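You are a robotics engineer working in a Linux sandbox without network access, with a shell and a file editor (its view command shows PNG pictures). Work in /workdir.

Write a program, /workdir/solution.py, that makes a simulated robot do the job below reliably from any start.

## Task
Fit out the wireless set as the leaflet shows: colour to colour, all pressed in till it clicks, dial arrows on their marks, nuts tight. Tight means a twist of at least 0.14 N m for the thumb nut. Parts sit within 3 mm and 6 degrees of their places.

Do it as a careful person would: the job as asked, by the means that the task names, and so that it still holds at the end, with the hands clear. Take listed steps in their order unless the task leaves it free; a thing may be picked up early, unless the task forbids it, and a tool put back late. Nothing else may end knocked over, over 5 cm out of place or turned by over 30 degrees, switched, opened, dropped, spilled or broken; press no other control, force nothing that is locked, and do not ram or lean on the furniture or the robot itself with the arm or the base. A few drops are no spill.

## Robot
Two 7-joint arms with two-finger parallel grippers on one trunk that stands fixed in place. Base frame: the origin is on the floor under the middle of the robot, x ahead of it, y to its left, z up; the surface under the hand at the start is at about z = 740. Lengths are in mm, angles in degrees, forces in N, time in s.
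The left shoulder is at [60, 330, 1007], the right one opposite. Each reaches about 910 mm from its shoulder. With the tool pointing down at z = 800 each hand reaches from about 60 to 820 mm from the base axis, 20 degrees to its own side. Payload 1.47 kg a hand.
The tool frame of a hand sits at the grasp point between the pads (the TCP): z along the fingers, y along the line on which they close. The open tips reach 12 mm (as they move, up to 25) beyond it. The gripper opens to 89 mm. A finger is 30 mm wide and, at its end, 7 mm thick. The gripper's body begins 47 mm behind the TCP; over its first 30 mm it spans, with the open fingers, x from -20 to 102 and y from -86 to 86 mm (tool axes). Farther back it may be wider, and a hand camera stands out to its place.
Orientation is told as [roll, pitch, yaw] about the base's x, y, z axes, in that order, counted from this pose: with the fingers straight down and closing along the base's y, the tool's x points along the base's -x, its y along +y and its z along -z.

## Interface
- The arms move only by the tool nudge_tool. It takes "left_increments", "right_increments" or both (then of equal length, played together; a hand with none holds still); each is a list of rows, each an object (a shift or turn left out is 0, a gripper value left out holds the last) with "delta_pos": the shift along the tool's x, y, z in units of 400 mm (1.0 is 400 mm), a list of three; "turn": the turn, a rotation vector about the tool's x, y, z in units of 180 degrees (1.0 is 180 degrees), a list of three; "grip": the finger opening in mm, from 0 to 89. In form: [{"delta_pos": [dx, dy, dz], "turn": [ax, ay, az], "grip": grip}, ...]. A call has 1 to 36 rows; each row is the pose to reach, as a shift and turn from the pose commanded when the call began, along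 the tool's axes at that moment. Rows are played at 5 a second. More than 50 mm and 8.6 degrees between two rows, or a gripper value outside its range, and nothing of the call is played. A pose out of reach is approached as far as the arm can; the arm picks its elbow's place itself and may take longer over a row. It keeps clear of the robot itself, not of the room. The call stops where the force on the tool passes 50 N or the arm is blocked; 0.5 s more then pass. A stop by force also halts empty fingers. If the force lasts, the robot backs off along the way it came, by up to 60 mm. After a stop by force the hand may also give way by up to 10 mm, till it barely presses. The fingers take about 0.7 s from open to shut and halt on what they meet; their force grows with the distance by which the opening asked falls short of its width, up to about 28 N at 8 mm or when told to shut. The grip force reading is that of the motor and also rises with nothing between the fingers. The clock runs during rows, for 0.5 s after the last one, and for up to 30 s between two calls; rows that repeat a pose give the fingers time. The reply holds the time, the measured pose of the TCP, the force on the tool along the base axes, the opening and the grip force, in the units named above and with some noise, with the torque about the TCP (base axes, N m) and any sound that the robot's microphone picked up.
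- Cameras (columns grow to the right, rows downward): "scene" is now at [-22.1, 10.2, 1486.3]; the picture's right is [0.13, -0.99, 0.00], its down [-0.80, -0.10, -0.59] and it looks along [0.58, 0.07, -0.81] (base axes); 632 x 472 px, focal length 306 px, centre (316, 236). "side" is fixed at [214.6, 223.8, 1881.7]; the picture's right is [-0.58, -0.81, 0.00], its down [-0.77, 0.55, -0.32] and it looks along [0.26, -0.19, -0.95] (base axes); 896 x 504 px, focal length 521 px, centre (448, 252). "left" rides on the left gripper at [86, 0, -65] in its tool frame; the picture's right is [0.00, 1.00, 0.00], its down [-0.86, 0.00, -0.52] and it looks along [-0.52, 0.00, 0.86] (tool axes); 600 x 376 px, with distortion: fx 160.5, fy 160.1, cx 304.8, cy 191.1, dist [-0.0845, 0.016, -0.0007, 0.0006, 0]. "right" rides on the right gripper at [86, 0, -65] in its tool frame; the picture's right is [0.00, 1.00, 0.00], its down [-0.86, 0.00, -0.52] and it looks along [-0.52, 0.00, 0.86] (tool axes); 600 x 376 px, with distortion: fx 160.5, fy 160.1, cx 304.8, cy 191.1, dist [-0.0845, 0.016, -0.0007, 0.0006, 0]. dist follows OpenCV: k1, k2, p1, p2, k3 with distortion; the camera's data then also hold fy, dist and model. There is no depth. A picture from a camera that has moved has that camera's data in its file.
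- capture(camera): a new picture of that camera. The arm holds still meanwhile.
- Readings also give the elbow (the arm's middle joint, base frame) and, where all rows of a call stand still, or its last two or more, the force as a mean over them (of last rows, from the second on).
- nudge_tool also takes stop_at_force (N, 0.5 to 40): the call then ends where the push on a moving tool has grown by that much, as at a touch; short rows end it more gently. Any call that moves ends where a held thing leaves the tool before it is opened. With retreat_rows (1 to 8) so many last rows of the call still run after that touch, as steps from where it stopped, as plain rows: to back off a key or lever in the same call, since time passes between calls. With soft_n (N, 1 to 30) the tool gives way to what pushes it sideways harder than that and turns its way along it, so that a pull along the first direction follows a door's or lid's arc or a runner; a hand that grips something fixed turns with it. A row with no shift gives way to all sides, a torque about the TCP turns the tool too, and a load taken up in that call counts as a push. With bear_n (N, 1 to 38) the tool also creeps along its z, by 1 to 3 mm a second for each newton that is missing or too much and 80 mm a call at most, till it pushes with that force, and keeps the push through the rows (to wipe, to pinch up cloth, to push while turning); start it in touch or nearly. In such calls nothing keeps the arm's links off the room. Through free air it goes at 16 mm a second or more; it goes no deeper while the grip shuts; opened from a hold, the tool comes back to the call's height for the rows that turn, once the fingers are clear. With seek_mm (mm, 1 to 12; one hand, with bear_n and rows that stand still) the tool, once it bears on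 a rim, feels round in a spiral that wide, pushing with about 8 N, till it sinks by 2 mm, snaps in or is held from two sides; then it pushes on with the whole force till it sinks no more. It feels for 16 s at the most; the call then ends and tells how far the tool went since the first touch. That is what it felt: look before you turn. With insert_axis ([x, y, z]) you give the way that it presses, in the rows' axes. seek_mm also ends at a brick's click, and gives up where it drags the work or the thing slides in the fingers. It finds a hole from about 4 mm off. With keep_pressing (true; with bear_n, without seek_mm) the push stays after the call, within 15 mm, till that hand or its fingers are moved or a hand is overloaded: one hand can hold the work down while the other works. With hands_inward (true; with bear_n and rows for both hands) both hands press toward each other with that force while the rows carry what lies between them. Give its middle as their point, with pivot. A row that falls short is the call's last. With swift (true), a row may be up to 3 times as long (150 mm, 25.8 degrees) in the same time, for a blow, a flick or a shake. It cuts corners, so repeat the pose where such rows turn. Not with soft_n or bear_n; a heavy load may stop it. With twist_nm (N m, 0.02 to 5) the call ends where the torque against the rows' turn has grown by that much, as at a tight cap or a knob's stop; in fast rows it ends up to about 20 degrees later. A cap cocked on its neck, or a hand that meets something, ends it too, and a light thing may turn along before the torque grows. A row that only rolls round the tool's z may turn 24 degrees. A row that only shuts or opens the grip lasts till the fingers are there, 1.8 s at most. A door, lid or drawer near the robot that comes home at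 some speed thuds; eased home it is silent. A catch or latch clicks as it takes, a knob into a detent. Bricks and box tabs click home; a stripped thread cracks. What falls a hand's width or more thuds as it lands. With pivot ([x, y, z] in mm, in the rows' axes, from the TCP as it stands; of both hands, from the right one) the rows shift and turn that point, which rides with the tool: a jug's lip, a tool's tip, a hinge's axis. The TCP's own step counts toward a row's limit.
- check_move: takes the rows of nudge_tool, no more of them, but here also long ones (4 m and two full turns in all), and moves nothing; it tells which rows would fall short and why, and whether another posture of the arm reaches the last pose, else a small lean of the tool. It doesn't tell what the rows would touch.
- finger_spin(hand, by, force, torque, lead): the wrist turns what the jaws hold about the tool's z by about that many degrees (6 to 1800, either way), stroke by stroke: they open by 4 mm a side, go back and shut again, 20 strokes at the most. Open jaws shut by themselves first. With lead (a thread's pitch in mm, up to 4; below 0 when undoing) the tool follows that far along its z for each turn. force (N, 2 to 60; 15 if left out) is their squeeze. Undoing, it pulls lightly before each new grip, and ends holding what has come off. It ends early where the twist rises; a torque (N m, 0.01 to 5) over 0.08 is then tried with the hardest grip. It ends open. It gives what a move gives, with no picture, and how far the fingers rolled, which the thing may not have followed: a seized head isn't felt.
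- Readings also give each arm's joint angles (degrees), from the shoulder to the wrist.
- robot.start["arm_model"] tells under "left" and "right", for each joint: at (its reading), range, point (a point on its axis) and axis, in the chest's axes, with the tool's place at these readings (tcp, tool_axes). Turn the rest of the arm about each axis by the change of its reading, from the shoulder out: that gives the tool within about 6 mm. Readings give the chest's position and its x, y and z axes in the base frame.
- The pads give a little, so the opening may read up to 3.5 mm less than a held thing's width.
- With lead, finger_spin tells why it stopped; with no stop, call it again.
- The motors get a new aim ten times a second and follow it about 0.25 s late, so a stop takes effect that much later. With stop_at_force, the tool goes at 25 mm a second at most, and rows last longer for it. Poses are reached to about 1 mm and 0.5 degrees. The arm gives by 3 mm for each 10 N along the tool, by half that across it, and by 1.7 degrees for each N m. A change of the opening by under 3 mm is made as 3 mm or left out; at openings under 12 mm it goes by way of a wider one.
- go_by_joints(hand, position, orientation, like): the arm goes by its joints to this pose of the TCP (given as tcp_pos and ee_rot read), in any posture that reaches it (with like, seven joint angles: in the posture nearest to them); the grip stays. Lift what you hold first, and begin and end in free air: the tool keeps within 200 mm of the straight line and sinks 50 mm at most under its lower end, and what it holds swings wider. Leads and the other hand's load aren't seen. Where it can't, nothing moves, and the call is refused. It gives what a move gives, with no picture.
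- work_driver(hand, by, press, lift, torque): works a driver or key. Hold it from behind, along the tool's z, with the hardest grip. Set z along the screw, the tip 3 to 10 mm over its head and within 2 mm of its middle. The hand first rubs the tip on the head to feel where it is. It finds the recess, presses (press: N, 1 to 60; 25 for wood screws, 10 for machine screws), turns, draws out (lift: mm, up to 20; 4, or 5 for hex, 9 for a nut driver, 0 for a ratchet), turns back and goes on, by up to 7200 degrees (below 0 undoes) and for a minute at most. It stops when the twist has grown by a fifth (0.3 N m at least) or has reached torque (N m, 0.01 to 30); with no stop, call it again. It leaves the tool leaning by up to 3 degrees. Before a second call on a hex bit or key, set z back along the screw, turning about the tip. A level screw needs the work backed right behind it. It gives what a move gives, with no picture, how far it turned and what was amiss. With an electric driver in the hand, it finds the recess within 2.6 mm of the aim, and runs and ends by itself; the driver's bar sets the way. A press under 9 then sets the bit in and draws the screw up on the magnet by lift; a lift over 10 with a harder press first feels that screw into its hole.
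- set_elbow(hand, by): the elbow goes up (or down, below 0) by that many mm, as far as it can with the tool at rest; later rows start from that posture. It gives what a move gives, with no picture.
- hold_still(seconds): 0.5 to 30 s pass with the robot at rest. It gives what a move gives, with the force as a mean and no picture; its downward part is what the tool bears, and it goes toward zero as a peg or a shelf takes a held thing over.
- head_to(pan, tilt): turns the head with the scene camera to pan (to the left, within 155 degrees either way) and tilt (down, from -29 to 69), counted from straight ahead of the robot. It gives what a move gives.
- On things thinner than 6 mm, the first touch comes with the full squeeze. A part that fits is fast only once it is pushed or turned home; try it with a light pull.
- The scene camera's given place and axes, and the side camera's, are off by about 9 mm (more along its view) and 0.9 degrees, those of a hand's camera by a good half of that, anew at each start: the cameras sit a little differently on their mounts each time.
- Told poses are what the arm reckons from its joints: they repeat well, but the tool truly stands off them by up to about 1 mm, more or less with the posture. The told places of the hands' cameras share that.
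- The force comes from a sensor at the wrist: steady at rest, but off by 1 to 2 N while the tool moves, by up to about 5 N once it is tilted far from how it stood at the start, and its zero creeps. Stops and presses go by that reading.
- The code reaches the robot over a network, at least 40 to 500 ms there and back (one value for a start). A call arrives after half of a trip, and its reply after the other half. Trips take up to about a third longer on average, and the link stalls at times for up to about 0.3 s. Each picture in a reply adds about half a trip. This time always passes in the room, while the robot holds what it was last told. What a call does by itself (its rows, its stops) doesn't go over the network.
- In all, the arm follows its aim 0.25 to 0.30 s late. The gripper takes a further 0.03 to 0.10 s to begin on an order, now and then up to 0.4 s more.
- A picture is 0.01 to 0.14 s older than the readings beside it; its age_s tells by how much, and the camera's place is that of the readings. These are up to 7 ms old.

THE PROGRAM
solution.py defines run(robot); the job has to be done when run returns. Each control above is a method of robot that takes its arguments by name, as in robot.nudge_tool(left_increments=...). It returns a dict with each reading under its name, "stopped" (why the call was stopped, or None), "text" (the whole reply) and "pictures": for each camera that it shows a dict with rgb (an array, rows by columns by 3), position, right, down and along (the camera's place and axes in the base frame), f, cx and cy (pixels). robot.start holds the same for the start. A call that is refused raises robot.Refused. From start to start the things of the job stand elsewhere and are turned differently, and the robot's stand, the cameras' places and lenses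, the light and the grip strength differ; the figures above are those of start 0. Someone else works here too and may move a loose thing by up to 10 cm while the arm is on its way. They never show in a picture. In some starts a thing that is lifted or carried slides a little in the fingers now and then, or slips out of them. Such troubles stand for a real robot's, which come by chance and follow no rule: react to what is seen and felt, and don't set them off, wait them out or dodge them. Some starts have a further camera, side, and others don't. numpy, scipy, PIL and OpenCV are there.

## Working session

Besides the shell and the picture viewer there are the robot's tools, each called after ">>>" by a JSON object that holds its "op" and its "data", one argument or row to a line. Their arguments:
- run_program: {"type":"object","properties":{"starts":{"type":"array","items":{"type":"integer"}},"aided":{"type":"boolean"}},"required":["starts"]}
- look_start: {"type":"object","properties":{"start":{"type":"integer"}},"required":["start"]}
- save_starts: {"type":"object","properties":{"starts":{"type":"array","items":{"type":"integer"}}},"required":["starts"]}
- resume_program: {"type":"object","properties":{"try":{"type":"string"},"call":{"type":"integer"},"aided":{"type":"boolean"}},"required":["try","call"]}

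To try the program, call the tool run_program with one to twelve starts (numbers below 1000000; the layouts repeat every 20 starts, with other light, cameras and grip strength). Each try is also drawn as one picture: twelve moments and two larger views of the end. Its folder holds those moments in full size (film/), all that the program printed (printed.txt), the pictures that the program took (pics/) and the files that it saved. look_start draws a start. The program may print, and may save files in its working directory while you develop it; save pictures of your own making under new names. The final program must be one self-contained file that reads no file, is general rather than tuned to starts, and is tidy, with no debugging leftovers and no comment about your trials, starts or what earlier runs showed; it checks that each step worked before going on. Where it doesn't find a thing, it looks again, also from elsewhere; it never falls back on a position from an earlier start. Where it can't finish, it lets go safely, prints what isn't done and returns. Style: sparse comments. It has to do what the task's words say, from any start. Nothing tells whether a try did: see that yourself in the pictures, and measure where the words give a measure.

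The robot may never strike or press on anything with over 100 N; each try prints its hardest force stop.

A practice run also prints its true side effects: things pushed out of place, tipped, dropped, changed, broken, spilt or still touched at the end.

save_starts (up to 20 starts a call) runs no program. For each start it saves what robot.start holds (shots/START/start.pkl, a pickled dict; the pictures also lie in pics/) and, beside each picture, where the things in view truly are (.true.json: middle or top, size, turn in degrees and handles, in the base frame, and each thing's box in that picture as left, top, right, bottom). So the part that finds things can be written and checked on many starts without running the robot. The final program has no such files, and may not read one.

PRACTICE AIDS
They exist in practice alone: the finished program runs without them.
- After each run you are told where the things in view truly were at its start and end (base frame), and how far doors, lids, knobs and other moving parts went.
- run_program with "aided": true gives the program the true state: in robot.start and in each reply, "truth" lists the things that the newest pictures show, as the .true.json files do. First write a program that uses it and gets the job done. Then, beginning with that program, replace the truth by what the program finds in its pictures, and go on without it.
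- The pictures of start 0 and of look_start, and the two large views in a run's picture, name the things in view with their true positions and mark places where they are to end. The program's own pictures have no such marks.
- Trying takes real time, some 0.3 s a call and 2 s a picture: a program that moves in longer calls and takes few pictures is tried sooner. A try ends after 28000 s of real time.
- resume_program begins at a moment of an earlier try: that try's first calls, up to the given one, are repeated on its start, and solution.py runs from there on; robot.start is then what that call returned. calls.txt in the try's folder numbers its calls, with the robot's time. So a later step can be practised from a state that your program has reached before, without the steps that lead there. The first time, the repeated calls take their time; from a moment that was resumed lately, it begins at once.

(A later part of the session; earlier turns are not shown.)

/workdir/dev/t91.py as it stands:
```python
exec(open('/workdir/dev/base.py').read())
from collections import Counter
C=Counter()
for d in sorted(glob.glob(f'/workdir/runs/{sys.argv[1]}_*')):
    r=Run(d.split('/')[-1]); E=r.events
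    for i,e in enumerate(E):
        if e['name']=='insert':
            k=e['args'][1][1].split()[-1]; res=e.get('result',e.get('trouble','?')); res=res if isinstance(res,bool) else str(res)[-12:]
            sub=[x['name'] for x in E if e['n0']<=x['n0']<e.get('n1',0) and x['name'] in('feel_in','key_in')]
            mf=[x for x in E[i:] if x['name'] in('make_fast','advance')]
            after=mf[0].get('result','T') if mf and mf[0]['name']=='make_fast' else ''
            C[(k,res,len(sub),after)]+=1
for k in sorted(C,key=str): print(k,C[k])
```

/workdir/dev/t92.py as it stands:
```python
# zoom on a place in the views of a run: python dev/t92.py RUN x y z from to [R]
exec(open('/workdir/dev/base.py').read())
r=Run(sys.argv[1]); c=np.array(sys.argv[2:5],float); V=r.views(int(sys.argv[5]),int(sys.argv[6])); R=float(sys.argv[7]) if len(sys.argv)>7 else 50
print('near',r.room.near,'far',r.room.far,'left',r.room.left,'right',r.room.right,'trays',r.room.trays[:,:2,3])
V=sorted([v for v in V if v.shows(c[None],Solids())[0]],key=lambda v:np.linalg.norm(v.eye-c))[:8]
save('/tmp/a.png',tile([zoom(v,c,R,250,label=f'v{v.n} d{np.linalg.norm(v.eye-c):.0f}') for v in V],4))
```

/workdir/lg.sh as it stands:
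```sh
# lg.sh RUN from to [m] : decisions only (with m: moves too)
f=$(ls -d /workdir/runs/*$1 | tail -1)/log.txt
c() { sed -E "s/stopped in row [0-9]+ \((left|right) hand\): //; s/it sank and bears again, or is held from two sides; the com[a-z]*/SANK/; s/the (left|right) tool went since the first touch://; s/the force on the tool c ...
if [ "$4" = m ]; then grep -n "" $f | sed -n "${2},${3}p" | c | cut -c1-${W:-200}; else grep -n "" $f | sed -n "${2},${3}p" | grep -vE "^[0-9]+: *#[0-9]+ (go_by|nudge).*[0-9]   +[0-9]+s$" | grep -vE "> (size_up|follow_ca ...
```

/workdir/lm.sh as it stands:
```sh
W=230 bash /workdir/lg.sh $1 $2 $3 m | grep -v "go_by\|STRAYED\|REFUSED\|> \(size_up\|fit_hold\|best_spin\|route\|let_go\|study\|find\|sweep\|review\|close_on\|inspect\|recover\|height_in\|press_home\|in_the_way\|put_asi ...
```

```bash
cd /workdir && cat src/l_plan.py; sed -n '/^class Kind/,$p' src/f_shape.py | head -5; grep -n "Kind(" src/*.py | cut -c1-220
```

```text
# ---------------------------------------------------------------- planning

@dataclass(eq=False)
class Seat:
    """Where a part belongs, in the case's frame; how far above that it enters, and below what height it is surely in."""
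    kind: Kind
    frame: np.ndarray
    entry: float
    snug: float
    done: bool = False

    @property
    def snaps(self):
        return self.kind.name not in ("link", "nut")


def leaflet():
    upright = np.eye(3)
    steps = [("link", np.mean(STUDS, axis=0), 829.5, 17, 5, upright)]
    steps += [("nut", stud, 839.2, 12, 9, upright) for stud in STUDS]
    steps += [("cartridge", CLIPS, 828, 15, 6, spin(Y, 90))]
    steps += [("knob", shaft, 832, 13, 8, upright) for shaft in KNOB_SHAFTS]
    steps += [("dial", shaft, 832, 13, 8, upright) for shaft in DIAL_SHAFTS]
    steps += [(f"{paint} plug", place, 839.2, 11, 6.5, upright) for paint, *place in PLUG_SOCKETS]
    steps += [(f"{paint} coil", place, 844.5 + COIL_RADII[paint], 12, 7, upright) for paint, *place in COIL_SOCKETS]
    steps += [(f"{paint} valve", place, 867, 17, 6.5, spin(Z, -90)) for paint, *place in VALVE_SOCKETS]
    return [Seat(KINDS[name], pose(rot, [*place, z]), entry, snug) for name, place, z, entry, snug, rot in steps]


@dataclass
class Grip:
    arm: Arm
    frame: np.ndarray
    width: float
    askew: bool = False


@dataclass
class Move:
    """A part's way from where it lies to a seat or a resting place, by one grip or by two with a change of hands."""
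    cost: float = np.inf
    grips: tuple = ()
    target: np.ndarray = None
    seat: Seat = None


def like_misses(part, tools):
    """The extra cost of tool poses that are turned like those in which the part was missed."""
    return sum(3 * np.exp(-(angle_between(tools[..., :3, 2], tool[:3, 2]) ** 2 + wrap(angle_between(tools[..., :3, 1], tool[:3, 1]), 180) ** 2) / 30 ** 2)
               for tool in part.missed)


class Planner:
    def __init__(self, room, arms, parts):
        self.room, self.arms, self.parts, self.dice = room, arms, parts, np.random.default_rng(0)

    def ground(self, *without):
        held = [arm.load for arm in self.arms]
        return self.room.ground() + union(part.solids for part in self.parts if part not in (*without, *held))

    def world(self, *without):
        return self.ground(*without) + self.room.fittings() + self.room.walls()

    def takings(self, part, *without):
        """The costs of the grasps where the part lies."""
        start, grasps = levelled(part.kind, part.frame), part.kind.grasps
        return grasps.judge(start, self.world(part, *without), self.arms) + like_misses(part, (start @ grasps.copies)[:, None] @ grasps.frames)

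    def snatch(self, part):
        """The cost and grip by which to get a part out of a tight place; the fingers may stand askew and turn it as they shut."""
        world, hull = self.world(part).near(part.frame[:3, 3], 700), carry(part.frame, part.kind.shape.hull)
        axis, best = part.frame[:3, 2 if part.kind.round else 0], (np.inf, None)
        for turn, width, (points, length), _ in grips_of(part.kind.name):
            if not np.allclose(turn, np.eye(3)):
                continue
            spine, tip = carry(part.frame, points), tip_reach(width)
            spread = np.array([180, 60, 35, 1, 14, 8])
            tries = self.dice.uniform(-1, 1, (4000, 6)) * spread + (0, 0, 0, 0, 0, 8)
            for share in (0.2, 0.15, 0.1, 0.06, 0.04, 0.02, 0.01):
                yaw, lean, roll, along, aside, depth = tries.T
                rots = spin(Z, yaw) @ spin(Y, lean) @ spin(X, roll) @ TOOL_DOWN
                anchors = spine.mean(axis=0) + np.outer(along, spine[-1] - spine[0]) / 2
                tools = pose(rots, anchors - turned(rots, np.c_[aside, 0 * aside, tip - depth]))
                x, y, z = np.moveaxis(carry(inverse(tools), hull), -1, 0)
                y = y * (np.abs(x) < 17) * (z < tip + 1)
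                tools, widths = shifted(tools, rots[:, :, 1] * (y.max(axis=1) + y.min(axis=1))[:, None] / 2), np.ptp(y, axis=1)
                x, _, z = np.moveaxis(carry(inverse(tools), spine), -1, 0)
                fingers = np.concatenate([FINGERS[round(width) + 0 * widths.astype(int), :8], FINGERS[np.minimum(widths + 6, 89).astype(int)]], axis=1)
                cost = (pad_cost(x, tip - z, length)[1] + (np.degrees(np.arcsin(np.abs(rots[:, :, 1] @ axis))) / 35) ** 2 + np.maximum(widths - 82, 0) * 50
                        + grip_risk(tools, fingers, world, part.frame[:3, 3]) + like_misses(part, tools) + (roll / 30) ** 2 + (lean / 60) ** 2)
                order = np.argsort(cost)[:400]
                costs = cost[order] + [np.minimum(arm.reach(shifted(tools[order], 25 * Z), world, spare=6)[0], 80) for arm in self.arms]
                arm, pick = np.divmod(costs.argmin(), len(order))
                if costs.min() < min(best[0], 14):
                    best = costs.min(), Grip(self.arms[arm], inverse(part.frame) @ tools[order[pick]], widths[order[pick]], True)
                tries = np.repeat(tries[order[np.argsort(costs.min(axis=0))[:50]]], 24, axis=0)
                tries += self.dice.normal(0, share, tries.shape) * np.minimum(spread, 90) * self.dice.uniform(0, 2, (len(tries), 1))
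        return best

    def join(self, part, taking, giving, target, keyed):
        """The best move, given the costs of the grasps where the part lies and at the target."""
        grasps, spare = part.kind.grasps, inverse(part.frame) @ levelled(part.kind, part.frame)
        free = giving if keyed else np.broadcast_to(giving.min(axis=1, keepdims=True), giving.shape)
        total = taking + free
        arm, index = np.divmod(total.argmin(), total[0].size)
        cost, holds = total.min(), [(arm, index)]
        for first, second in ((0, 1), (1, 0)):
            if taking[first].min() + free[second].min() + 4.5 < cost:
                pair, take, give = grasps.hand_over(taking[first], free[second], self.dice)
                if pair + 3 < cost:
                    cost, holds = pair + 3, [(first, take), (second, give)]
        if np.isinf(cost):
            return Move()
        arm, (copy, k) = holds[-1][0], np.divmod(holds[-1][1], len(grasps.frames))
        if not keyed:
            target = target @ grasps.copies[giving[arm, :, k].argmin()] @ inverse(grasps.copies[copy])
        grips = [Grip(self.arms[arm], spare @ grasps.frame(index), grasps.width[index % len(grasps.frames)]) for arm, index in holds]
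        return Move(cost, grips, target @ inverse(spare))

    def resting_places(self, part, tilt, toward, world, count=5):
        """Poses in open places on the table, the trays or the panel, the handiest first."""
        room, shape = self.room, part.kind.shape
        points = shape.hull @ spin(Y, tilt).T
        radius, height = np.linalg.norm(points[:, :2], axis=1).max(), -points[:, 2].min()
        spots = level_grid(pose(pos=[(room.near + room.far) / 2, (room.left + room.right) / 2, 0]),
                           (room.far - room.near) / 2, (room.left - room.right) / 2, 0, 15).reshape(-1, 3)
        spots[:, 2] = room.level(spots)
        rims = spots[:, None] + circle(8) * (radius + 12)
        spots = spots[np.all((room.level(rims) == spots[:, 2:]) & room.inside(rims, 20), axis=1)]
        distances = world.distances(spots + 10 * Z)
        rise = world.frames[:, 2, 3] + dot(np.abs(world.frames[:, 2, :3]), world.halves) - spots[:, 2:]
        space, elbow_room = (np.where(rise > least, distances, 1e3).min(axis=1) - radius for least in (2, 60))
        cost = np.linalg.norm(spots - toward, axis=1) / 250 - np.minimum(space, 50) / 25 - np.minimum(elbow_room, 130) / 50
        cost += 1.0 * (spots[:, 2] > TRAY) + 0.5 * (spots[:, 2] < TRAY) + np.where(room.inside(spots, 70), 0, 1)
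        chosen = []
        for spot in spots[space > 8][np.argsort(cost[space > 8])]:
            if len(chosen) < count and all(np.linalg.norm(spot - other) > 110 for other in chosen):
                chosen.append(spot)
        yaws = (0,) if tilt % 180 == 0 and part.kind.round else (0, 180, 90, 270)
        return [pose(spin(Z, yaw) @ spin(Y, tilt), spot + height * Z) for spot in chosen for yaw in yaws]

    def route(self, part, seat, ready=True):
        """The next move that brings the part toward its seat; one that is not ready has to be stood up first."""
        kind, grasps, world = part.kind, part.kind.grasps, self.world(part)
        start, taking = levelled(kind, part.frame), self.takings(part)
        if np.isinf(taking.min()):
            return Move()
        keyed = kind.keyed and ready
        home = self.room.case @ seat.frame @ (inverse(part.frame) @ start if keyed else pose())
        lever = np.linalg.norm((grasps.centre @ seat.frame[:3, :3].T)[:, :2], axis=1) / 15 + 7 * (kind.sort == "coil") * (grasps.width > 40)
        homes = [home, home @ REVERSE][:1 + (kind.name == "cartridge")]
        givings = [grasps.judge(frame, world, self.arms, {"nut": 1, "valve": 31}.get(kind.sort, 65), 38) + lever for frame in homes]
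        best = min((self.join(part, taking, giving, frame, keyed) for frame, giving in zip(homes, givings) if ready), key=lambda move: move.cost, default=Move())
        best.seat, onward = seat, np.min(givings, axis=(0, 2))
        for rest in self.resting_places(part, kind.rests[0], (start + home)[:3, 3] / 2, world) if best.cost > 8 else ():
            there = grasps.judge(rest, world, self.arms)
            rest_of_way = np.min(there.min(axis=1) + onward) + 1
            if np.isinf(rest_of_way) and np.isinf(best.cost):
                rest_of_way = there.min() + 30
            if taking.min() + there.min() + rest_of_way < best.cost:
                move = self.join(part, taking, there, rest, False)
                move.cost += rest_of_way
                best = min(best, move, key=lambda move: move.cost)
            if best.cost < taking.min() + onward.min() + 9:
                break
        return best

    def put_aside(self, part, away_from):
        """A move that lays the part down in the open, much as it lies now."""
        kind, world = part.kind, self.world(part)
        start = levelled(kind, part.frame)
        taking, best = self.takings(part), Move()
        tilt = kind.rests[(spin(Y, np.array(kind.rests))[:, 2] @ start[2, :3]).argmax()]
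        tilts = dict.fromkeys([kind.rests[0]] if kind.sort == "coil" or tilt == 46 else [kind.rests[0], tilt])
        for tilt in tilts if np.isfinite(taking.min()) else ():
            for rest in self.resting_places(part, tilt, start[:3, 3], world + post(90, TABLE, PANEL, *away_from[:2]), 3):
                best = min(best, self.join(part, taking, kind.grasps.judge(rest, world, self.arms), rest, False), key=lambda move: move.cost)
                if best.cost < taking.min() + 6:
                    return best
        return best

    def in_the_way(self, part):
        """Loose neighbours without which the part could be taken much more safely, the worst first."""
        def best(*without):
            return self.takings(part, *without).min()

        near = [other for other in self.parts if other is not part and not other.seat and other.solids.distance(part.frame[:3, 3]) < 90]
        if near and np.isinf(best(*near)):
            near = [other for other in near if other.solids.distance(part.frame[:3, 3]) < 35]
        elif not near or best(*near) + 4 >= best():
            return []
        return sorted(near, key=lambda other: (best(other), other.solids.distance(part.frame[:3, 3])))


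src/i_find.py:63:    *[Kind(f"{paint} coil", coil_patches(paint, radius), (90, -90, 0), 0.45, round=False) for paint, radius in COIL_RADII.items()],
src/i_find.py:64:    *[Kind(f"{name} valve", [Patch(paint, 19, (32, 56), np.outer((4 + extra / 2, 18 + extra), Z), ANY_TURN)], (0, 82.5), 0.46)
src/i_find.py:66:    Kind("link", [Patch("copper", 8, (8,), np.outer((-32, -16, 0, 16, 32), X), spin(Z, np.arange(0, 180, 10)))], (0,), 0.55, 8, False),
src/i_find.py:67:    Kind("dial", [Patch("silver", 31, (8, 16), [-4 * Z], DIAL_TURNS)], (0, 180), 0.45),
src/i_find.py:68:    *[Kind(f"{paint} plug", [Patch(paint, 8, (8,), np.outer((0, 5, 10), Z), ANY_TURN)], (89, 180), 0.55) for paint, _, _ in PLUG_SOCKETS],
src/i_find.py:69:    Kind("nut", [Patch("brass", 10, (8,), [3 * Z], resting_turns((0, 45, 90, 135, 180), 45))], (0, 46, 90, 180), 0.55),
src/i_find.py:70:    Kind("knob", [Patch("cream", 12, (16,), [0 * Z], resting_turns((0, 45, 90, 135, 180), 30))], (0, 90, 180), 0.58),
src/i_find.py:71:    Kind("cartridge", [Patch("cream", 7, (8,), np.outer((-14, -7, 0, 7, 14), Z), resting_turns((90,), 12))], (90,), 0.5, 4)]}
```

```bash
cd /workdir && python dev/t92.py 018_start805 540 500 770 1625 1700 130; cat runs/018_start805/printed.txt; sed -n '/^def polish/,/^def [a-z_]*(.*$/p' src/i_find.py; grep -n "def settle" -A22 src/*.py | cut -c1-200
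```

```text
near 400.8089800915634 far 792.7088087592564 left 730.943920572289 right -379.05607942771104 trays [[ 613.48  461.36]
 [ 625.69 -194.05]]
Not done: silver valve
def polish(kind, frames, views, cover, ground):
    """The best pose near these or their reverses, free or resting squarely, and its match."""
    free = refine(kind.shape, np.r_[frames, frames @ kind.flip], views, (4, 3, 2, 1.5), cover)
    square = refine(kind.shape, settled(kind, free, ground), views, (3, 2, 1.5), cover, LEVEL)
    frames, props = np.r_[free, square], np.sum(ground.distances(carry(free, kind.shape.hull)).min(axis=1) < 2.5, axis=1)
    scores = match(kind, frames, views, cover, ground)
    pick = np.argmax(scores * np.r_[np.where(props > 1, 0.95, 0.8), np.ones(len(square))])
    best = frames[pick]
    if kind.name == "knob" and hole_depth(best @ REVERSE, views, cover) > hole_depth(best, views, cover):
        best = best @ REVERSE
    return best, scores[pick]


def fit_at(kind, patch, place, views, cover, ground):
src/i_find.py:106:def settled(kind, frames, ground):
src/i_find.py-107-    """The nearest poses in which the part rests squarely."""
src/i_find.py-108-    ups = spin(Y, np.array(kind.rests))[:, 2] @ levelled(kind, frames)[:, :3, :3].swapaxes(1, 2)
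src/i_find.py-109-    frames = pose(align(ups[np.arange(len(ups)), ups[..., 2].argmax(axis=1)], Z) @ frames[:, :3, :3], frames[:, :3, 3])
src/i_find.py-110-    gap = gaps(kind, frames, ground)
src/i_find.py-111-    return shifted(frames, np.outer(np.where(np.abs(gap - kind.raised) < np.abs(gap), kind.raised, 0) - gap, Z))
src/i_find.py-112-
src/i_find.py-113-
src/i_find.py-114-def match(kind, frames, views, cover, ground=None):
src/i_find.py-115-    """How well the views bear out each pose; less for one that floats above the ground or cuts into it."""
src/i_find.py-116-    score = np.sqrt(edge_score(kind.shape, frames, views, cover, 0.3) * skin_score(kind.shape, frames, views, cover))
src/i_find.py-117-    if ground is None:
src/i_find.py-118-        return score
src/i_find.py-119-    gap = gaps(kind, frames, ground)
src/i_find.py-120-    return score / np.sqrt(1 + (np.minimum(gap + 0.7, 0) / 4) ** 2 + (np.maximum(gap - kind.raised - 1, 0) / 12) ** 2)
src/i_find.py-121-
src/i_find.py-122-
src/i_find.py-123-def belief(kind, frame, room):
src/i_find.py-124-    """How far a match counts in this pose: the leaflet's pictures and the valve sockets look like parts."""
src/i_find.py-125-    free = room.back.distance(frame[:3, 3]) > 0 and gaps(kind, frame, room.stands) > -8
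src/i_find.py-126-    return 1.0 if free and POSTS.moved(room.case).distance(frame[:3, 3]) > -4 else 0.7
src/i_find.py-127-
src/i_find.py-128-
```

View /tmp/a.png

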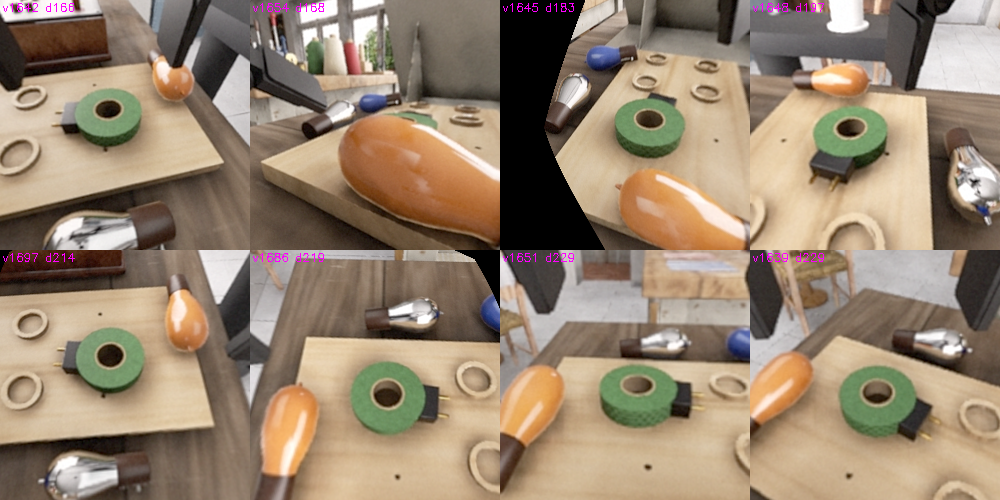

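```bash
cd /workdir; python dev/sm.py 018 | sed "s/{.*} END [0-9:]* cpu/cpu/" | cut -c1-520; python dev/t91.py 018
```

```text
801 nut:rest; redP:again@671,again@694,notin@699,rest,rest,rest,h; silverV:rest,rest; blueV:rest; orangeV:rest cpu 144 rss 600 t 2041.3
803 link:moved@100; cartridge:press,press,loose@398; blueP:again@906,again@930,loose@960,again@1051,again@1083,notin@1088,rest,rest,rest,rest,h; silverV:moved@1492,rest; blueV:rest; silverV:rest; orangeV:rest cpu 180 rss 600 t 2999.2
804 nut:moved@175; nut:lost@265; knob:miss@475,miss@513,miss@554,rv; redP:h,STOP@832,rest,h; creamC:h,slip@1294,STOP@1343,STOP@1370,rv,miss@1446,miss@1485,h,moved@1587,rest,rv,lost@1705,miss@1740,miss@1783,rv,h; silverV:rest; blueV:rest; silverV:rest; orangeV:rest cpu 220 rss 601 t 3388.6
805 link:moved@102; nut:miss@248,h; redP:lost@631,h; yellowP:h,again@826,again@854,loose@882,lost@912,again@995,again@1023,notin@1028,rest,rest,rv,rv; greenC:h,again@1386,again@1413,notin@1418,rest,lost@1505,again@1598,again@1625,notin@1631,rest,rv,rv,rv,lost@1852,rv,rv,rv,miss@2035,miss@2078,rv,rv,h,noroom@2250,rest,again@2353,again@2379; creamC:h,again@2555; silverV:rest; blueV:rest,rv,rv,rv; orangeV:rest,rv,rv,rv cpu 330 rss 601 t 4729.6
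807 blueP:rest,h; creamC:lost@1022,rv; silverV:rest; blueV:rest; silverV:rest; orangeV:rest cpu 175 rss 598 t 2177.2
808 silverV:rest; blueV:rest; silverV:rest; orangeV:rest cpu 129 rss 599 t 2023.6
812 redP:h,reach@700,rest,h; silverV:rest; blueV:rest; silverV:rest; orangeV:rest cpu 159 rss 597 t 2164.6
813 redP:h,again@757; yellowP:h,the arms would come too close@803,rest,h; silverV:rest; blueV:rest; silverV:rest; orangeV:rest cpu 147 rss 600 t 2455.7
814 blueP:lost@749; silverV:rest; blueV:rest; orangeV:rest cpu 141 rss 600 t 1958.7
815 knob:rest,lost@446,lost@491,miss@531,rv; blueV:rest; silverV:rest; orangeV:stray@1484,h,rest cpu 157 rss 599 t 2316.1
817 silverV:rest; blueV:rest; silverV:rest; orangeV:rest cpu 125 rss 600 t 1886.9
819 yellowP:slip@648; creamC:lost@942,rv,miss@1026,miss@1059,rv,rv,lost@1193,lost@1231,lost@1267,rv,h; silverV:rest; blueV:rest; silverV:slip@1674,rest; orangeV:rest cpu 187 rss 599 t 2535.5
('cartridge', False, 1, '') 1
('cartridge', True, 1, '') 12
('coil', 'et has moved', 1, '') 1
('coil', 'for the hand', 0, '') 1
('coil', 'id not go in', 3, '') 2
('coil', 'measured one', 1, '') 1
('coil', True, 1, '') 34
('coil', True, 2, '') 1
('coil', True, 3, '') 1
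('dial', True, 1, '') 24
('knob', True, 1, '') 24
('link', False, 1, '') 12
('nut', False, 1, '') 24
('plug', ' slipped out', 0, '') 1
('plug', 'id not go in', 3, '') 3
('plug', False, 3, '') 2
('plug', True, 1, '') 35
('plug', True, 2, '') 1
('valve', True, 1, '') 46
('valve', True, 2, '') 1
```

```bash
cd /workdir && for a in "801 640 700" "803 880 962" "805 790 856" "813 725 760"; do set -- $a; echo "=== $1"; C=200 bash lm.sh 018_start$1 $2 $3 "s/ s=[0-9.]*//; s/seat [a-z]* plug//; s/<[a-z]* plug/</; s/\[stops so.*//" | grep "close_on\|hand_over\|fit_hold\|feel_in\|bear_n\|push\|insert\|route\|height_in\|show_hold" | grep -v "> push\|> show_hold"; done
```

```text
=== 801
641:  > feel_in left < [471.1 294.5 862.4] z[0 0 100] x48 | T-off [-0.1 0.5 0.6] yaw=-146.0 tilt=0>  [471.4 294.5 839.2] z[0 0 100] x48 0
643:   #475 l t=1051 [455.7 279.6 849.6] [-0 -32 46] F [1.6 0.6 1.5] g 12.8 {bear_n: 12, seek_mm: 3}  SANK [ [-1.2, -0.5, -8.0]]
644:  < feel_in True left < [470.3 294.5 841.6] z[-3 -2 100] x49 | T-off [-0.3 1.5 0.4] yaw=-146.0 tilt=2>
653:  < push 2.10
660:   < fit_hold [[435.6 81.4 983.8] z[-18 -71 68] x80 0.46 0.36]
661:  < show_hold  left < [435.6 81.4 983.8] z[-18 -71 68] x80 | T-off [-0.6 0.6 -1.8] yaw=-116.0 tilt=2>
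666:   < fit_hold [[471.8 295 862.3] z[-2 1 100] x-177 0.68 0.65]
669:  > feel_in left < [471.9 294.9 862 ] z[0 1 100] x-177 | T-off [1.1 0.1 -1 ] yaw=-17.0 tilt=49>  [471.2 294.5 839.2] z[0 0 100] x-177 1
671:   #494 l t=1082 [477.5 291.9 861.9] [-0 16 -179] g 12.8 {bear_n: 12, seek_mm: 4}  SANK [ [-4.1, -2.8, 0.3]]
672:  < feel_in False left < [467.2 291.9 841.7] z[-1 -1 100] x-176 | T-off [0.8 0.1 -1.7] yaw=-17.0 tilt=49>
683:   < fit_hold [[430.5 70.4 973.1] z[-1 -1 100] x94 0.46 0.44]
684:  < show_hold  left < [430.2 70 970.6] z[-1 1 100] x94 | T-off [0.8 0 -1.6] yaw=-107.0 tilt=49>
689:   < fit_hold [[471.9 294 862.2] z[-1 0 100] x153 0.63 0.62]
692:  > feel_in left < [471.8 293.9 862.1] z[0 0 100] x153 | T-off [0.2 0.1 -1.1] yaw=-48.0 tilt=48>  [471.6 294.9 839.2] z[0 0 100] x153 2
694:   #511 l t=1115 [489.4 283.5 852.8] [0 15 150] F [1.2 0.5 0.6] g 12.8 {bear_n: 12, seek_mm: 5}  SANK [ [8.2, -5.3, -8.5]]
695:  < feel_in False left < [480.3 288.6 832.7] z[0 1 100] x153 | T-off [0.7 0.4 0.3] yaw=-44.0 tilt=42>
698: ! insert TROUBLE the red plug did not go in
=== 803
883:   < fit_hold [[564.6 259.2 861.8] z[-14 -16 98] x52 0.43 0.37]
886:  > feel_in left < [563.6 258 861.7] z[0 0 100] x52 | T-off [0.4 -1 -0.7] yaw=-133.0 tilt=1>  [563.4 257.6 839.2] z[0 0 100] x51 0
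888:   #649 l t=1589 [551.1 240.4 850.6] [3 -65 47] g 13.7 {bear_n: 12, seek_mm: 3}  SANK [ [3.7, 0.8, -6.5]]
889:  < feel_in False left < [567.3 259.5 842.8] z[-4 -7 100] x53 | T-off [-1.3 -2.5 0.2] yaw=-133.0 tilt=5>
895:   < fit_hold [[534.7 90.3 987.4] z[-17 -95 28] x89 0.52 0.39]
896:  < show_hold  left < [533.6 84.7 981.4] z[1 -8 100] x83 | T-off [-0.6 -2.7 0.6] yaw=-103.0 tilt=4>
901:   < fit_hold [[564 259.2 862.5] z[-14 -16 98] x51 0.44 0.39]
904:  > feel_in left < [563.2 258 861.6] z[0 0 100] x51 | T-off [-1.2 -2 0.4] yaw=-135.0 tilt=8>  [563.4 257.6 839.2] z[0 0 100] x51 1
906:   #659 l t=1609 [542.5 239.1 846.6] [-0 -63 50] g 13.7 {bear_n: 12, seek_mm: 4}  SANK [ [-4.2, -0.8, -12.3]]
907:  < feel_in False left < [558.6 258 838 ] z[-3 -4 100] x53 | T-off [-1.6 -2 1 ] yaw=-133.0 tilt=6>
912:   < fit_hold [[534.4 90 987.1] z[-17 -94 31] x92 0.55 0.38]
913:  < show_hold  left < [533.4 84.1 981.2] z[-1 -4 100] x83 | T-off [-0.4 -2.1 0.8] yaw=-103.0 tilt=7>
918:   < fit_hold [[562 256.6 863.3] z[14 15 98] x52 0.40 0.31]
922:    < fit_hold [[534.9 89.4 985.5] z[-20 -91 35] x88 0.55 0.39]
923:   < show_hold  left < [533.6 83.2 980.1] z[0 0 100] x81 | T-off [-0.6 -2.2 0.9] yaw=-105.0 tilt=9>
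928:  > feel_in left < [563.2 253.2 861.7] z[0 0 100] x51 | T-off [-1.2 -2.2 1.3] yaw=-135.0 tilt=9>  [563.5 253.7 839.2] z[0 0 100] x51 2
930:   #672 l t=1647 [543.5 233.8 843.1] [-0 -62 52] F [3.5 0 5.5] g 13.7 {bear_n: 12, seek_mm: 5}  [ [-3.6, -1.2, -4.6]]
931:  < feel_in True left < [558.7 253.1 834 ] z[-2 -2 100] x56 | T-off [-2.7 -4.1 2 ] yaw=-132.0 tilt=20>
940:  < push 0.10
941: < insert False left < [558.6 253 834 ] z[-2 -2 100] x55 | T-off [-2.6 -4 2 ] yaw=-132.0 tilt=20>
958: < height_in 
=== 805
791:  > feel_in right < [571.4 259.4 862.4] z[0 0 100] x-150 | T-off [0.6 2.6 -0.4] yaw=42.0 tilt=11>  [571 260.1 839.2] z[0 0 100] x-150 0
793:   #578 r t=1360 [564.3 247.3 855.4] [1 42 -103] g 13.5 {bear_n: 12, seek_mm: 3}  SANK [ [-2.8, 3.5, -9.0]]
794:  < feel_in False right < [568.4 263.5 842.1] z[-1 -1 100] x-149 | T-off [0.6 2.5 -1.1] yaw=43.0 tilt=12>
803:   < fit_hold [[535.9 79.2 977.5] z[-6 -19 98] x-149 0.68 0.53]
804:  < show_hold  right < [535.9 79.2 977.5] z[-6 -19 98] x-149 | T-off [-0.9 -0.2 -1.5] yaw=43.0 tilt=12>
809:   < fit_hold [[569.7 265 862.9] z[-10 -38 92] x-152 0.68 0.50]
818:    < fit_hold [[534.4 73.9 973.1] z[10 38 92] x-152 0.63 0.51]
819:   < show_hold  right < [534.4 73.9 973.1] z[10 38 92] x-152 | T-off [0.6 3.1 -1.1] yaw=43.0 tilt=0>
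824:  > feel_in right < [570.9 259.7 862.3] z[0 0 100] x-135 | T-off [-0.9 3.3 0.7] yaw=55.0 tilt=23>  [571.1 260.1 839.2] z[0 0 100] x-135 1
826:   #603 r t=1414 [570 243.4 847.5] [2 55 -88] F [4.7 2.4 6.4] g 13.3 {bear_n: 12, seek_mm: 4}  [ [-1.5, 1.0, -2.3]]
827:  < feel_in True right < [570.4 261.7 837.9] z[-2 -2 100] x-135 | T-off [-0.4 2.3 2.1] yaw=55.0 tilt=23>
834:  < push 0.10
842:   < fit_hold [[531.3 75.2 982.4] z[-2 -6 100] x-135 0.53 0.42]
843:  < show_hold  right < [531.3 75.2 982.4] z[-2 -6 100] x-135 | T-off [-0.3 5.8 -0.4] yaw=55.0 tilt=23>
848:   < fit_hold [[568.2 262.9 865.4] z[0 -1 100] x-150 0.70 0.52]
851:  > feel_in right < [570.5 260.9 863 ] z[0 0 100] x-150 | T-off [0.5 5.1 -0 ] yaw=41.0 tilt=19>  [571.4 260.1 839.2] z[0 0 100] x-150 2
854:   #623 r t=1455 [566.8 244.2 847.3] [0 55 -104] F [0.6 -1.1 0.2] g 13.3 {bear_n: 12, seek_mm: 5}  SANK [ [-0.5, -1.5, -1.2]]
855:  < feel_in True right < [571 259.2 839.7] z[-1 -6 100] x-150 | T-off [-0 4.8 0.3] yaw=40.0 tilt=22>
=== 813
734:   < fit_hold [[530.1 63.5 959.6] z[3 -20 98] x-173 0.55 0.45]
735:  < show_hold  right < [530.1 63.5 959.6] z[3 -20 98] x-173 | T-off [-0.1 -0.5 -0.6] yaw=19.0 tilt=6>
740:   < fit_hold [[531.2 281.4 862.7] z[-9 -18 98] x157 0.48 0.39]
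749:    < fit_hold [[531.3 57.3 959.8] z[-1 2 100] x-173 0.49 0.46]
750:   < show_hold  right < [531.3 57.3 959.7] z[0 0 100] x-173 | T-off [-0.3 -0.3 0.3] yaw=18.0 tilt=5>
755:  > feel_in right < [530.5 277.6 862.2] z[0 0 100] x157 | T-off [0.5 -0.6 -0.2] yaw=-12.0 tilt=6>  [530.5 277.9 839.2] z[0 0 100] x157 1
757:   #573 r t=1407 [531.2 278.6 869.5] [-0 20 -115] F [-0.8 1.5 0.9] g 13.7 {bear_n: 12, seek_mm: 4}  SANK [ [-0.8, -2.4, -5.3], heard: snap]
758:  < feel_in True right < [529.8 276 838.5] z[0 0 100] x157 | T-off [0.2 1 0.5] yaw=-11.0 tilt=3>
759: < insert True right < [529.8 276 838.5] z[0 0 100] x157 | T-off [0.2 1 0.5] yaw=-11.0 tilt=3>
```

```bash
cd /workdir && cat dev/t95.py dev/t93.py; sed -n 645,660p runs/018_start801/log.txt | cut -c1-200; cat src/g_fit.py
```

```text
# held valve in fit_hold events: python dev/t95.py RUN:n ...
exec(open('/workdir/dev/base.py').read())
ims=[]
for spec in sys.argv[1:]:
    run,n=spec.split(':'); r=Run(run); e=[e for e in r.named('fit_hold') if e['n0']>=int(n)][0]; a=e['args'][0]; f=a[2]@a[4]; row=[]
    for _,k in e['args'][1]:
        v=r.view(k); c=carry(f,[(0,0,-5)])[0]; R=58; size=260; im=zoom(v,c,R,size,label=f'{run[-3:]} v{k}')
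        d=unit(c-v.eye); rr=unit(np.cross(d,Z)); u=np.cross(rr,d)
        def mark(P,col,rad):
            P=P-v.eye; P=P/(P@d)[:,None]*np.linalg.norm(c-v.eye)
            for x,y in zip(P@rr,P@u): cv2.circle(im,(int(16*(size/2+x*size/2/R)),int(16*(size/2-y*size/2/R))),rad,col,-1,cv2.LINE_AA,4)
        mark(sightlines(SHAPES[a[5][1]],f[None],v,Solids())[1],(0,255,0),10)
        mark(carry(f,[(13,0,-21),(13,0,-35),(19.5,0,-37)]),(255,0,255) if f[:3,0]@d<0 else (255,0,0),30)
        row.append(im)
    ims+=row
save('/tmp/a.png',tile(ims,6))
# offline: which look poses are feasible in show_hold situations
exec(open('/workdir/dev/base.py').read())
def job_at(r,e):
    class R: start=r.start
    j=Fitter(R); j.room=r.room; j.parts=r.parts(e); j.planner=Planner(j.room,j.arms,j.parts)
    for a in j.arms: a.camera=r.cams[a.hand]
    return j
def hold_in(j,a):
    arm=j.arms[HANDS.index(a[1])]; put(arm,a[6],a[3]); arm.hold=a[4]
    arm.load=min([p for p in j.parts if p.kind.name==a[5][1] and p.frame is not None],key=lambda p:np.linalg.norm(p.frame-a[5][2])); arm.load.frame=arm.tool@arm.hold
    o=arm.other; tools=pose(spin(Z,np.arange(0,360,30))@TOOL_DOWN,np.multiply(PARKED,(1,o.side,1))); c,q=o.reach(tools,Solids()); put(o,q[c.argmin()],89)
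    return arm
if __name__=='__main__' and len(sys.argv)>1:
  for spec in sys.argv[1:]:
    run,n=spec.split(':'); r=Run(run); e=[e for e in r.named('fit_hold') if e['n0']>int(n)+1][0]; j=job_at(r,e); arm=hold_in(j,e['args'][0]); place=arm.load.frame[:3,3]; size=arm.load.kind.size
    yaw, down, distance, aside, lower = np.array(list(itertools.product(range(0, 360, 30), (5,25,45), (110,145,190), (-35, 0, 35), (0, 15,30)))).T
    rays=spin(Z, yaw) @ spin(Y, down) @ X; eyes=place-rays*(distance+size)[:,None]; tools=eye_pose(eyes,yaw+aside,down+lower); holder=arm.solids(); w=j.planner.world()+holder.grown(25)+TRUNK
    S=np.r_[finger_spheres(89)[np.r_[0:8, 34:46]], BODY]; a=clearance(tools,S,w)>=15; b=clearance(tools,np.r_[S,BETWEEN_FINGERS],w)>=15
    c=np.isfinite(arm.other.reach(tools,j.room.walls()+holder.grown(30),arm.other.q)[0])
    print(spec,'clear',a.sum(),'filled',b.sum(),'reach',(a&c).sum(),(b&c).sum(),'lower30',(b&c&(lower==30)).sum(),'angle',np.sort(angle_between(-rays,0.3*Z-arm.side*Y)[b&c])[:3], 'rank', np.sort(np.argsort(np.argsort(np.where(b,distance/40+np.abs(aside)/50+angle_between(-rays,0.3*Z-arm.side*Y)/12,1e9)))[b&c])[:5])
  > push 42
   #476 nudge l t=1052 [455.6 279.3 849.3] [ -0. -32.  46.] F [-3.8  1.7 12.2] g 12.8    2s
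   #477 nudge l t=1053 [455.6 279.9 847.6] [ -0. -32.  46.] F [-0.5  1.9 14.6] g 12.8    3s
   #478 nudge l t=1054 [455.6 279.9 847.6] [ -0. -32.  46.] F [ 3.1  0.6 20.6] g 12.8    3s
   #479 nudge l t=1056 [455.6 279.7 847.5] [ -0. -32.  46.] F [ 0.7  1.1 30.1] g 12.8    3s
   #480 nudge l t=1057 [455.6 279.6 847.5] [ -0. -32.  46.] F [ 1.1  1.9 37.2] g 12.8    3s
   #481 nudge l t=1058 [455.6 279.6 847.5] [ -0. -32.  46.] F [ 0.3  1.6 43.8] g 12.8    3s
   #482 nudge l t=1060 [455.7 279.7 847.6] [ -0. -32.  46.] F [1.1 0.5 2.2] g 12.8    4s
  < push 2.10 cpu 0.0
  #483 nudge l t=1061 [455.4 280.  870.2] [ -0. -32.  46.] F [1.2 0.3 0.8] g 12.8    3s
  > show_hold left <red plug [470.  294.9 862.2] z[ -2  -2 100] x49 s=0.71 | T-off [0.  1.1 0.8] yaw=-146.0 tilt=2>
   #484 go_by l t=1063 [430.3  60.2 989.8] [  0. -32.  76.] F [0.8 0.2 0.7] g 12.8    3s
   #485 go_by r t=1066 [ 512.6  -54.6 1034.9] [  0. -54. 120.] F [ 0.1 -0.2 -1.1] g 88.8    3s
   #487 go_by r t=1069 [ 330.9 -439.9 1130.5] [ 0.  0. 60.] F [-0.1 -0.3 -0.6] g 88.8    3s
   > fit_hold left <red plug [435.4  80.4 981.8] z[ -1  -3 100] x79 s=0.71 | T-off [-0.4  1.6  0.2] yaw=-116.0 tilt=2> [v486 v488]
   < fit_hold [[435.6  81.4 983.8] z[-18 -71  68] x80 0.46 0.36] cpu 0.0
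# ---------------------------------------------------------------- fitting shapes to pictures

EDGE_WORTH = np.array([{"mirror": 0.3, "none": 0.3}.get(paint, 1) for paint in PAINTS])


def sightlines(shape, frames, view, cover):
    """The outline points of the shape at frames[n] that the view shows, with the way across each edge."""
    points, tangents, outward, inside, outside, seen = shape.outline(carry(inverse(frames), [view.eye])[:, 0])
    which, rot = np.nonzero(seen)[0], frames[np.nonzero(seen)[0], :3, :3]
    points = turned(rot, points[seen]) + frames[which, :3, 3]
    across = unit(np.cross(points - view.eye, turned(rot, tangents[seen])))
    across *= np.sign(dot(across, turned(rot, outward[seen])))[:, None]
    good = view.shows(points, cover)
    pixels = view.project(points[good])
    stride = (view.project((points + 0.1 * across)[good]) - pixels) * 10
    return which[good], points[good], across[good], pixels, stride, inside[seen][good], outside[seen][good]


def edge_strength(view, pixels, gap, inside, outside):
    """How well the picture shows an edge from one paint to the other at pixels[n, k], looking a gap to both sides."""
    inner, outer = view.sample(pixels - gap), view.sample(pixels + gap)
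    contrast = np.linalg.norm(inner - outer, axis=-1) / (np.mean(inner + outer, axis=-1) / 2 + 60)
    inside, outside = inside[:, None], outside[:, None]
    own, past = view.paint(pixels - 1.5 * gap, inside), view.paint(pixels + 1.5 * gap, np.where(outside > 0, outside, inside))
    return contrast, (0.15 + 0.85 * own) * np.where(outside > 0, 0.15 + 0.85 * past, 1 - 0.7 * past)


def refine(shape, frames, views, reaches, cover=Solids(), stiffness=None):
    """Pull poses frames[n] onto the edges in the views, searching ever less far (mm)."""
    start = frames
    stiffness = np.diag([0.01] * 3 + [0.002] * 3) if stiffness is None else stiffness
    for reach in reaches:
        rows = []
        for view in views:
            which, points, across, pixels, stride, inside, outside = sightlines(shape, frames, view, cover)
            scale, offsets = np.linalg.norm(stride, axis=1), np.linspace(-reach, reach, 17)
            gap = unit(stride) * np.maximum(1, scale * reach / 8)[:, None]
            contrast, match = edge_strength(view, pixels[:, None] + stride[:, None] * offsets[:, None], gap[:, None], inside, outside)
            match = ndimage.maximum_filter1d(match, 3, axis=1)
            shift, height = strongest(contrast ** 0.5 * match * (1 - 0.4 * (offsets / reach) ** 2), offsets)
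            lever = np.radians(np.cross(points - frames[which, :3, 3], across))
            rows.append(np.c_[which, across, lever, shift, np.minimum(height / 0.4, 1) ** 3 * scale ** 2 * EDGE_WORTH[inside]])
        rows = np.concatenate(rows)
        which, slope, shift, trust = rows[:, 0].astype(int), rows[:, 1:7], rows[:, 7], rows[:, 8]
        member = (which == np.arange(len(frames))[:, None]).astype(float)
        drift = np.c_[frames[:, :3, 3] - start[:, :3, 3], Rotation.from_matrix(frames[:, :3, :3] @ start[:, :3, :3].swapaxes(1, 2)).as_rotvec(degrees=True)]
        step = np.zeros((len(frames), 6))
        for tolerance in (0.8, 0.4, 0.3):
            weights = member * trust / (1 + ((dot(slope, step[which]) - shift) / (tolerance * reach)) ** 2)
            normal = (weights @ (slope[:, :, None] * slope[:, None]).reshape(-1, 36)).reshape(-1, 6, 6)
            step = np.linalg.solve(normal + stiffness + 0.01 * np.eye(6), (weights @ (slope * shift[:, None]) - drift @ stiffness)[..., None])[..., 0]
        frames = pose(Rotation.from_rotvec(step[:, 3:], degrees=True).as_matrix() @ frames[:, :3, :3], frames[:, :3, 3] + step[:, :3])
    return frames


def edge_score(shape, frames, views, cover=Solids(), slack=0.0):
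    """The share of each pose's outline that the views bear out."""
    total, count = np.zeros((2, len(frames)))
    for view in views:
        which, _, _, pixels, stride, inside, outside = sightlines(shape, frames, view, cover)
        gap = unit(stride) * (1 + slack * np.linalg.norm(stride, axis=1, keepdims=True))
        contrast, match = edge_strength(view, pixels[:, None], gap[:, None], inside, outside)
        weight = np.where(inside == outside, 0.08, EDGE_WORTH[inside]) * np.linalg.norm(stride, axis=1)
        total += np.bincount(which, weight * (match * contrast / (contrast + 0.15))[:, 0], len(frames))
        count += np.bincount(which, weight, len(frames))
    return total / (count + 5)


def skin_points(shape, frames, view, cover):
    points, normals, paints, areas = shape.skin[:, :3], shape.skin[:, 3:6], shape.skin[:, 6].astype(int), shape.skin[:, 7]
    eyes = carry(inverse(frames), [view.eye])
    facing = dot(unit(eyes - points), normals)
    mirrors_table = (paints == PAINTS.index("mirror")) & (dot(2 * facing[..., None] * normals - unit(eyes - points), frames[:, None, 2, :3]) < 0)
    which, k = np.nonzero((facing > 0.3) & (paints > 0) & ~mirrors_table & ~shape.covered(points + normals + 0 * eyes, eyes))
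    world = turned(frames[which, :3, :3], points[k]) + frames[which, :3, 3]
    good = view.shows(world, cover)
    weight = areas[k] * facing[which, k] / np.sum((world - view.eye) ** 2, axis=1) * view.focus[0] ** 2
    return which[good], view.project(world[good]), paints[k][good], weight[good]


def skin_score(shape, frames, views, cover=Solids()):
    """How well each pose's skin has its paints in the views; small patches count for more than their area."""
    total, seen = np.zeros((2, len(frames) * len(PAINTS)))
    for view in views:
        which, pixels, paints, weight = skin_points(shape, frames, view, cover)
        total += np.bincount(which * len(PAINTS) + paints, weight * view.paint(pixels, paints), len(total))
        seen += np.bincount(which * len(PAINTS) + paints, weight, len(total))
    total, seen = total.reshape(len(frames), -1), seen.reshape(len(frames), -1)
    return np.sum(total / np.sqrt(seen + 1e-6), axis=1) / (np.sum(np.sqrt(seen), axis=1) + 1)


def resting_turns(tilts, step):
    """Rotations that lean a part's axis by each of these tilts toward all sides."""
    return np.array([spin(Z, yaw) @ spin(Y, tilt) for tilt in tilts
                     for yaw in np.linspace(0, 360, max(1, round(360 * np.sin(np.radians(tilt)) / step)), endpoint=False)])
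```

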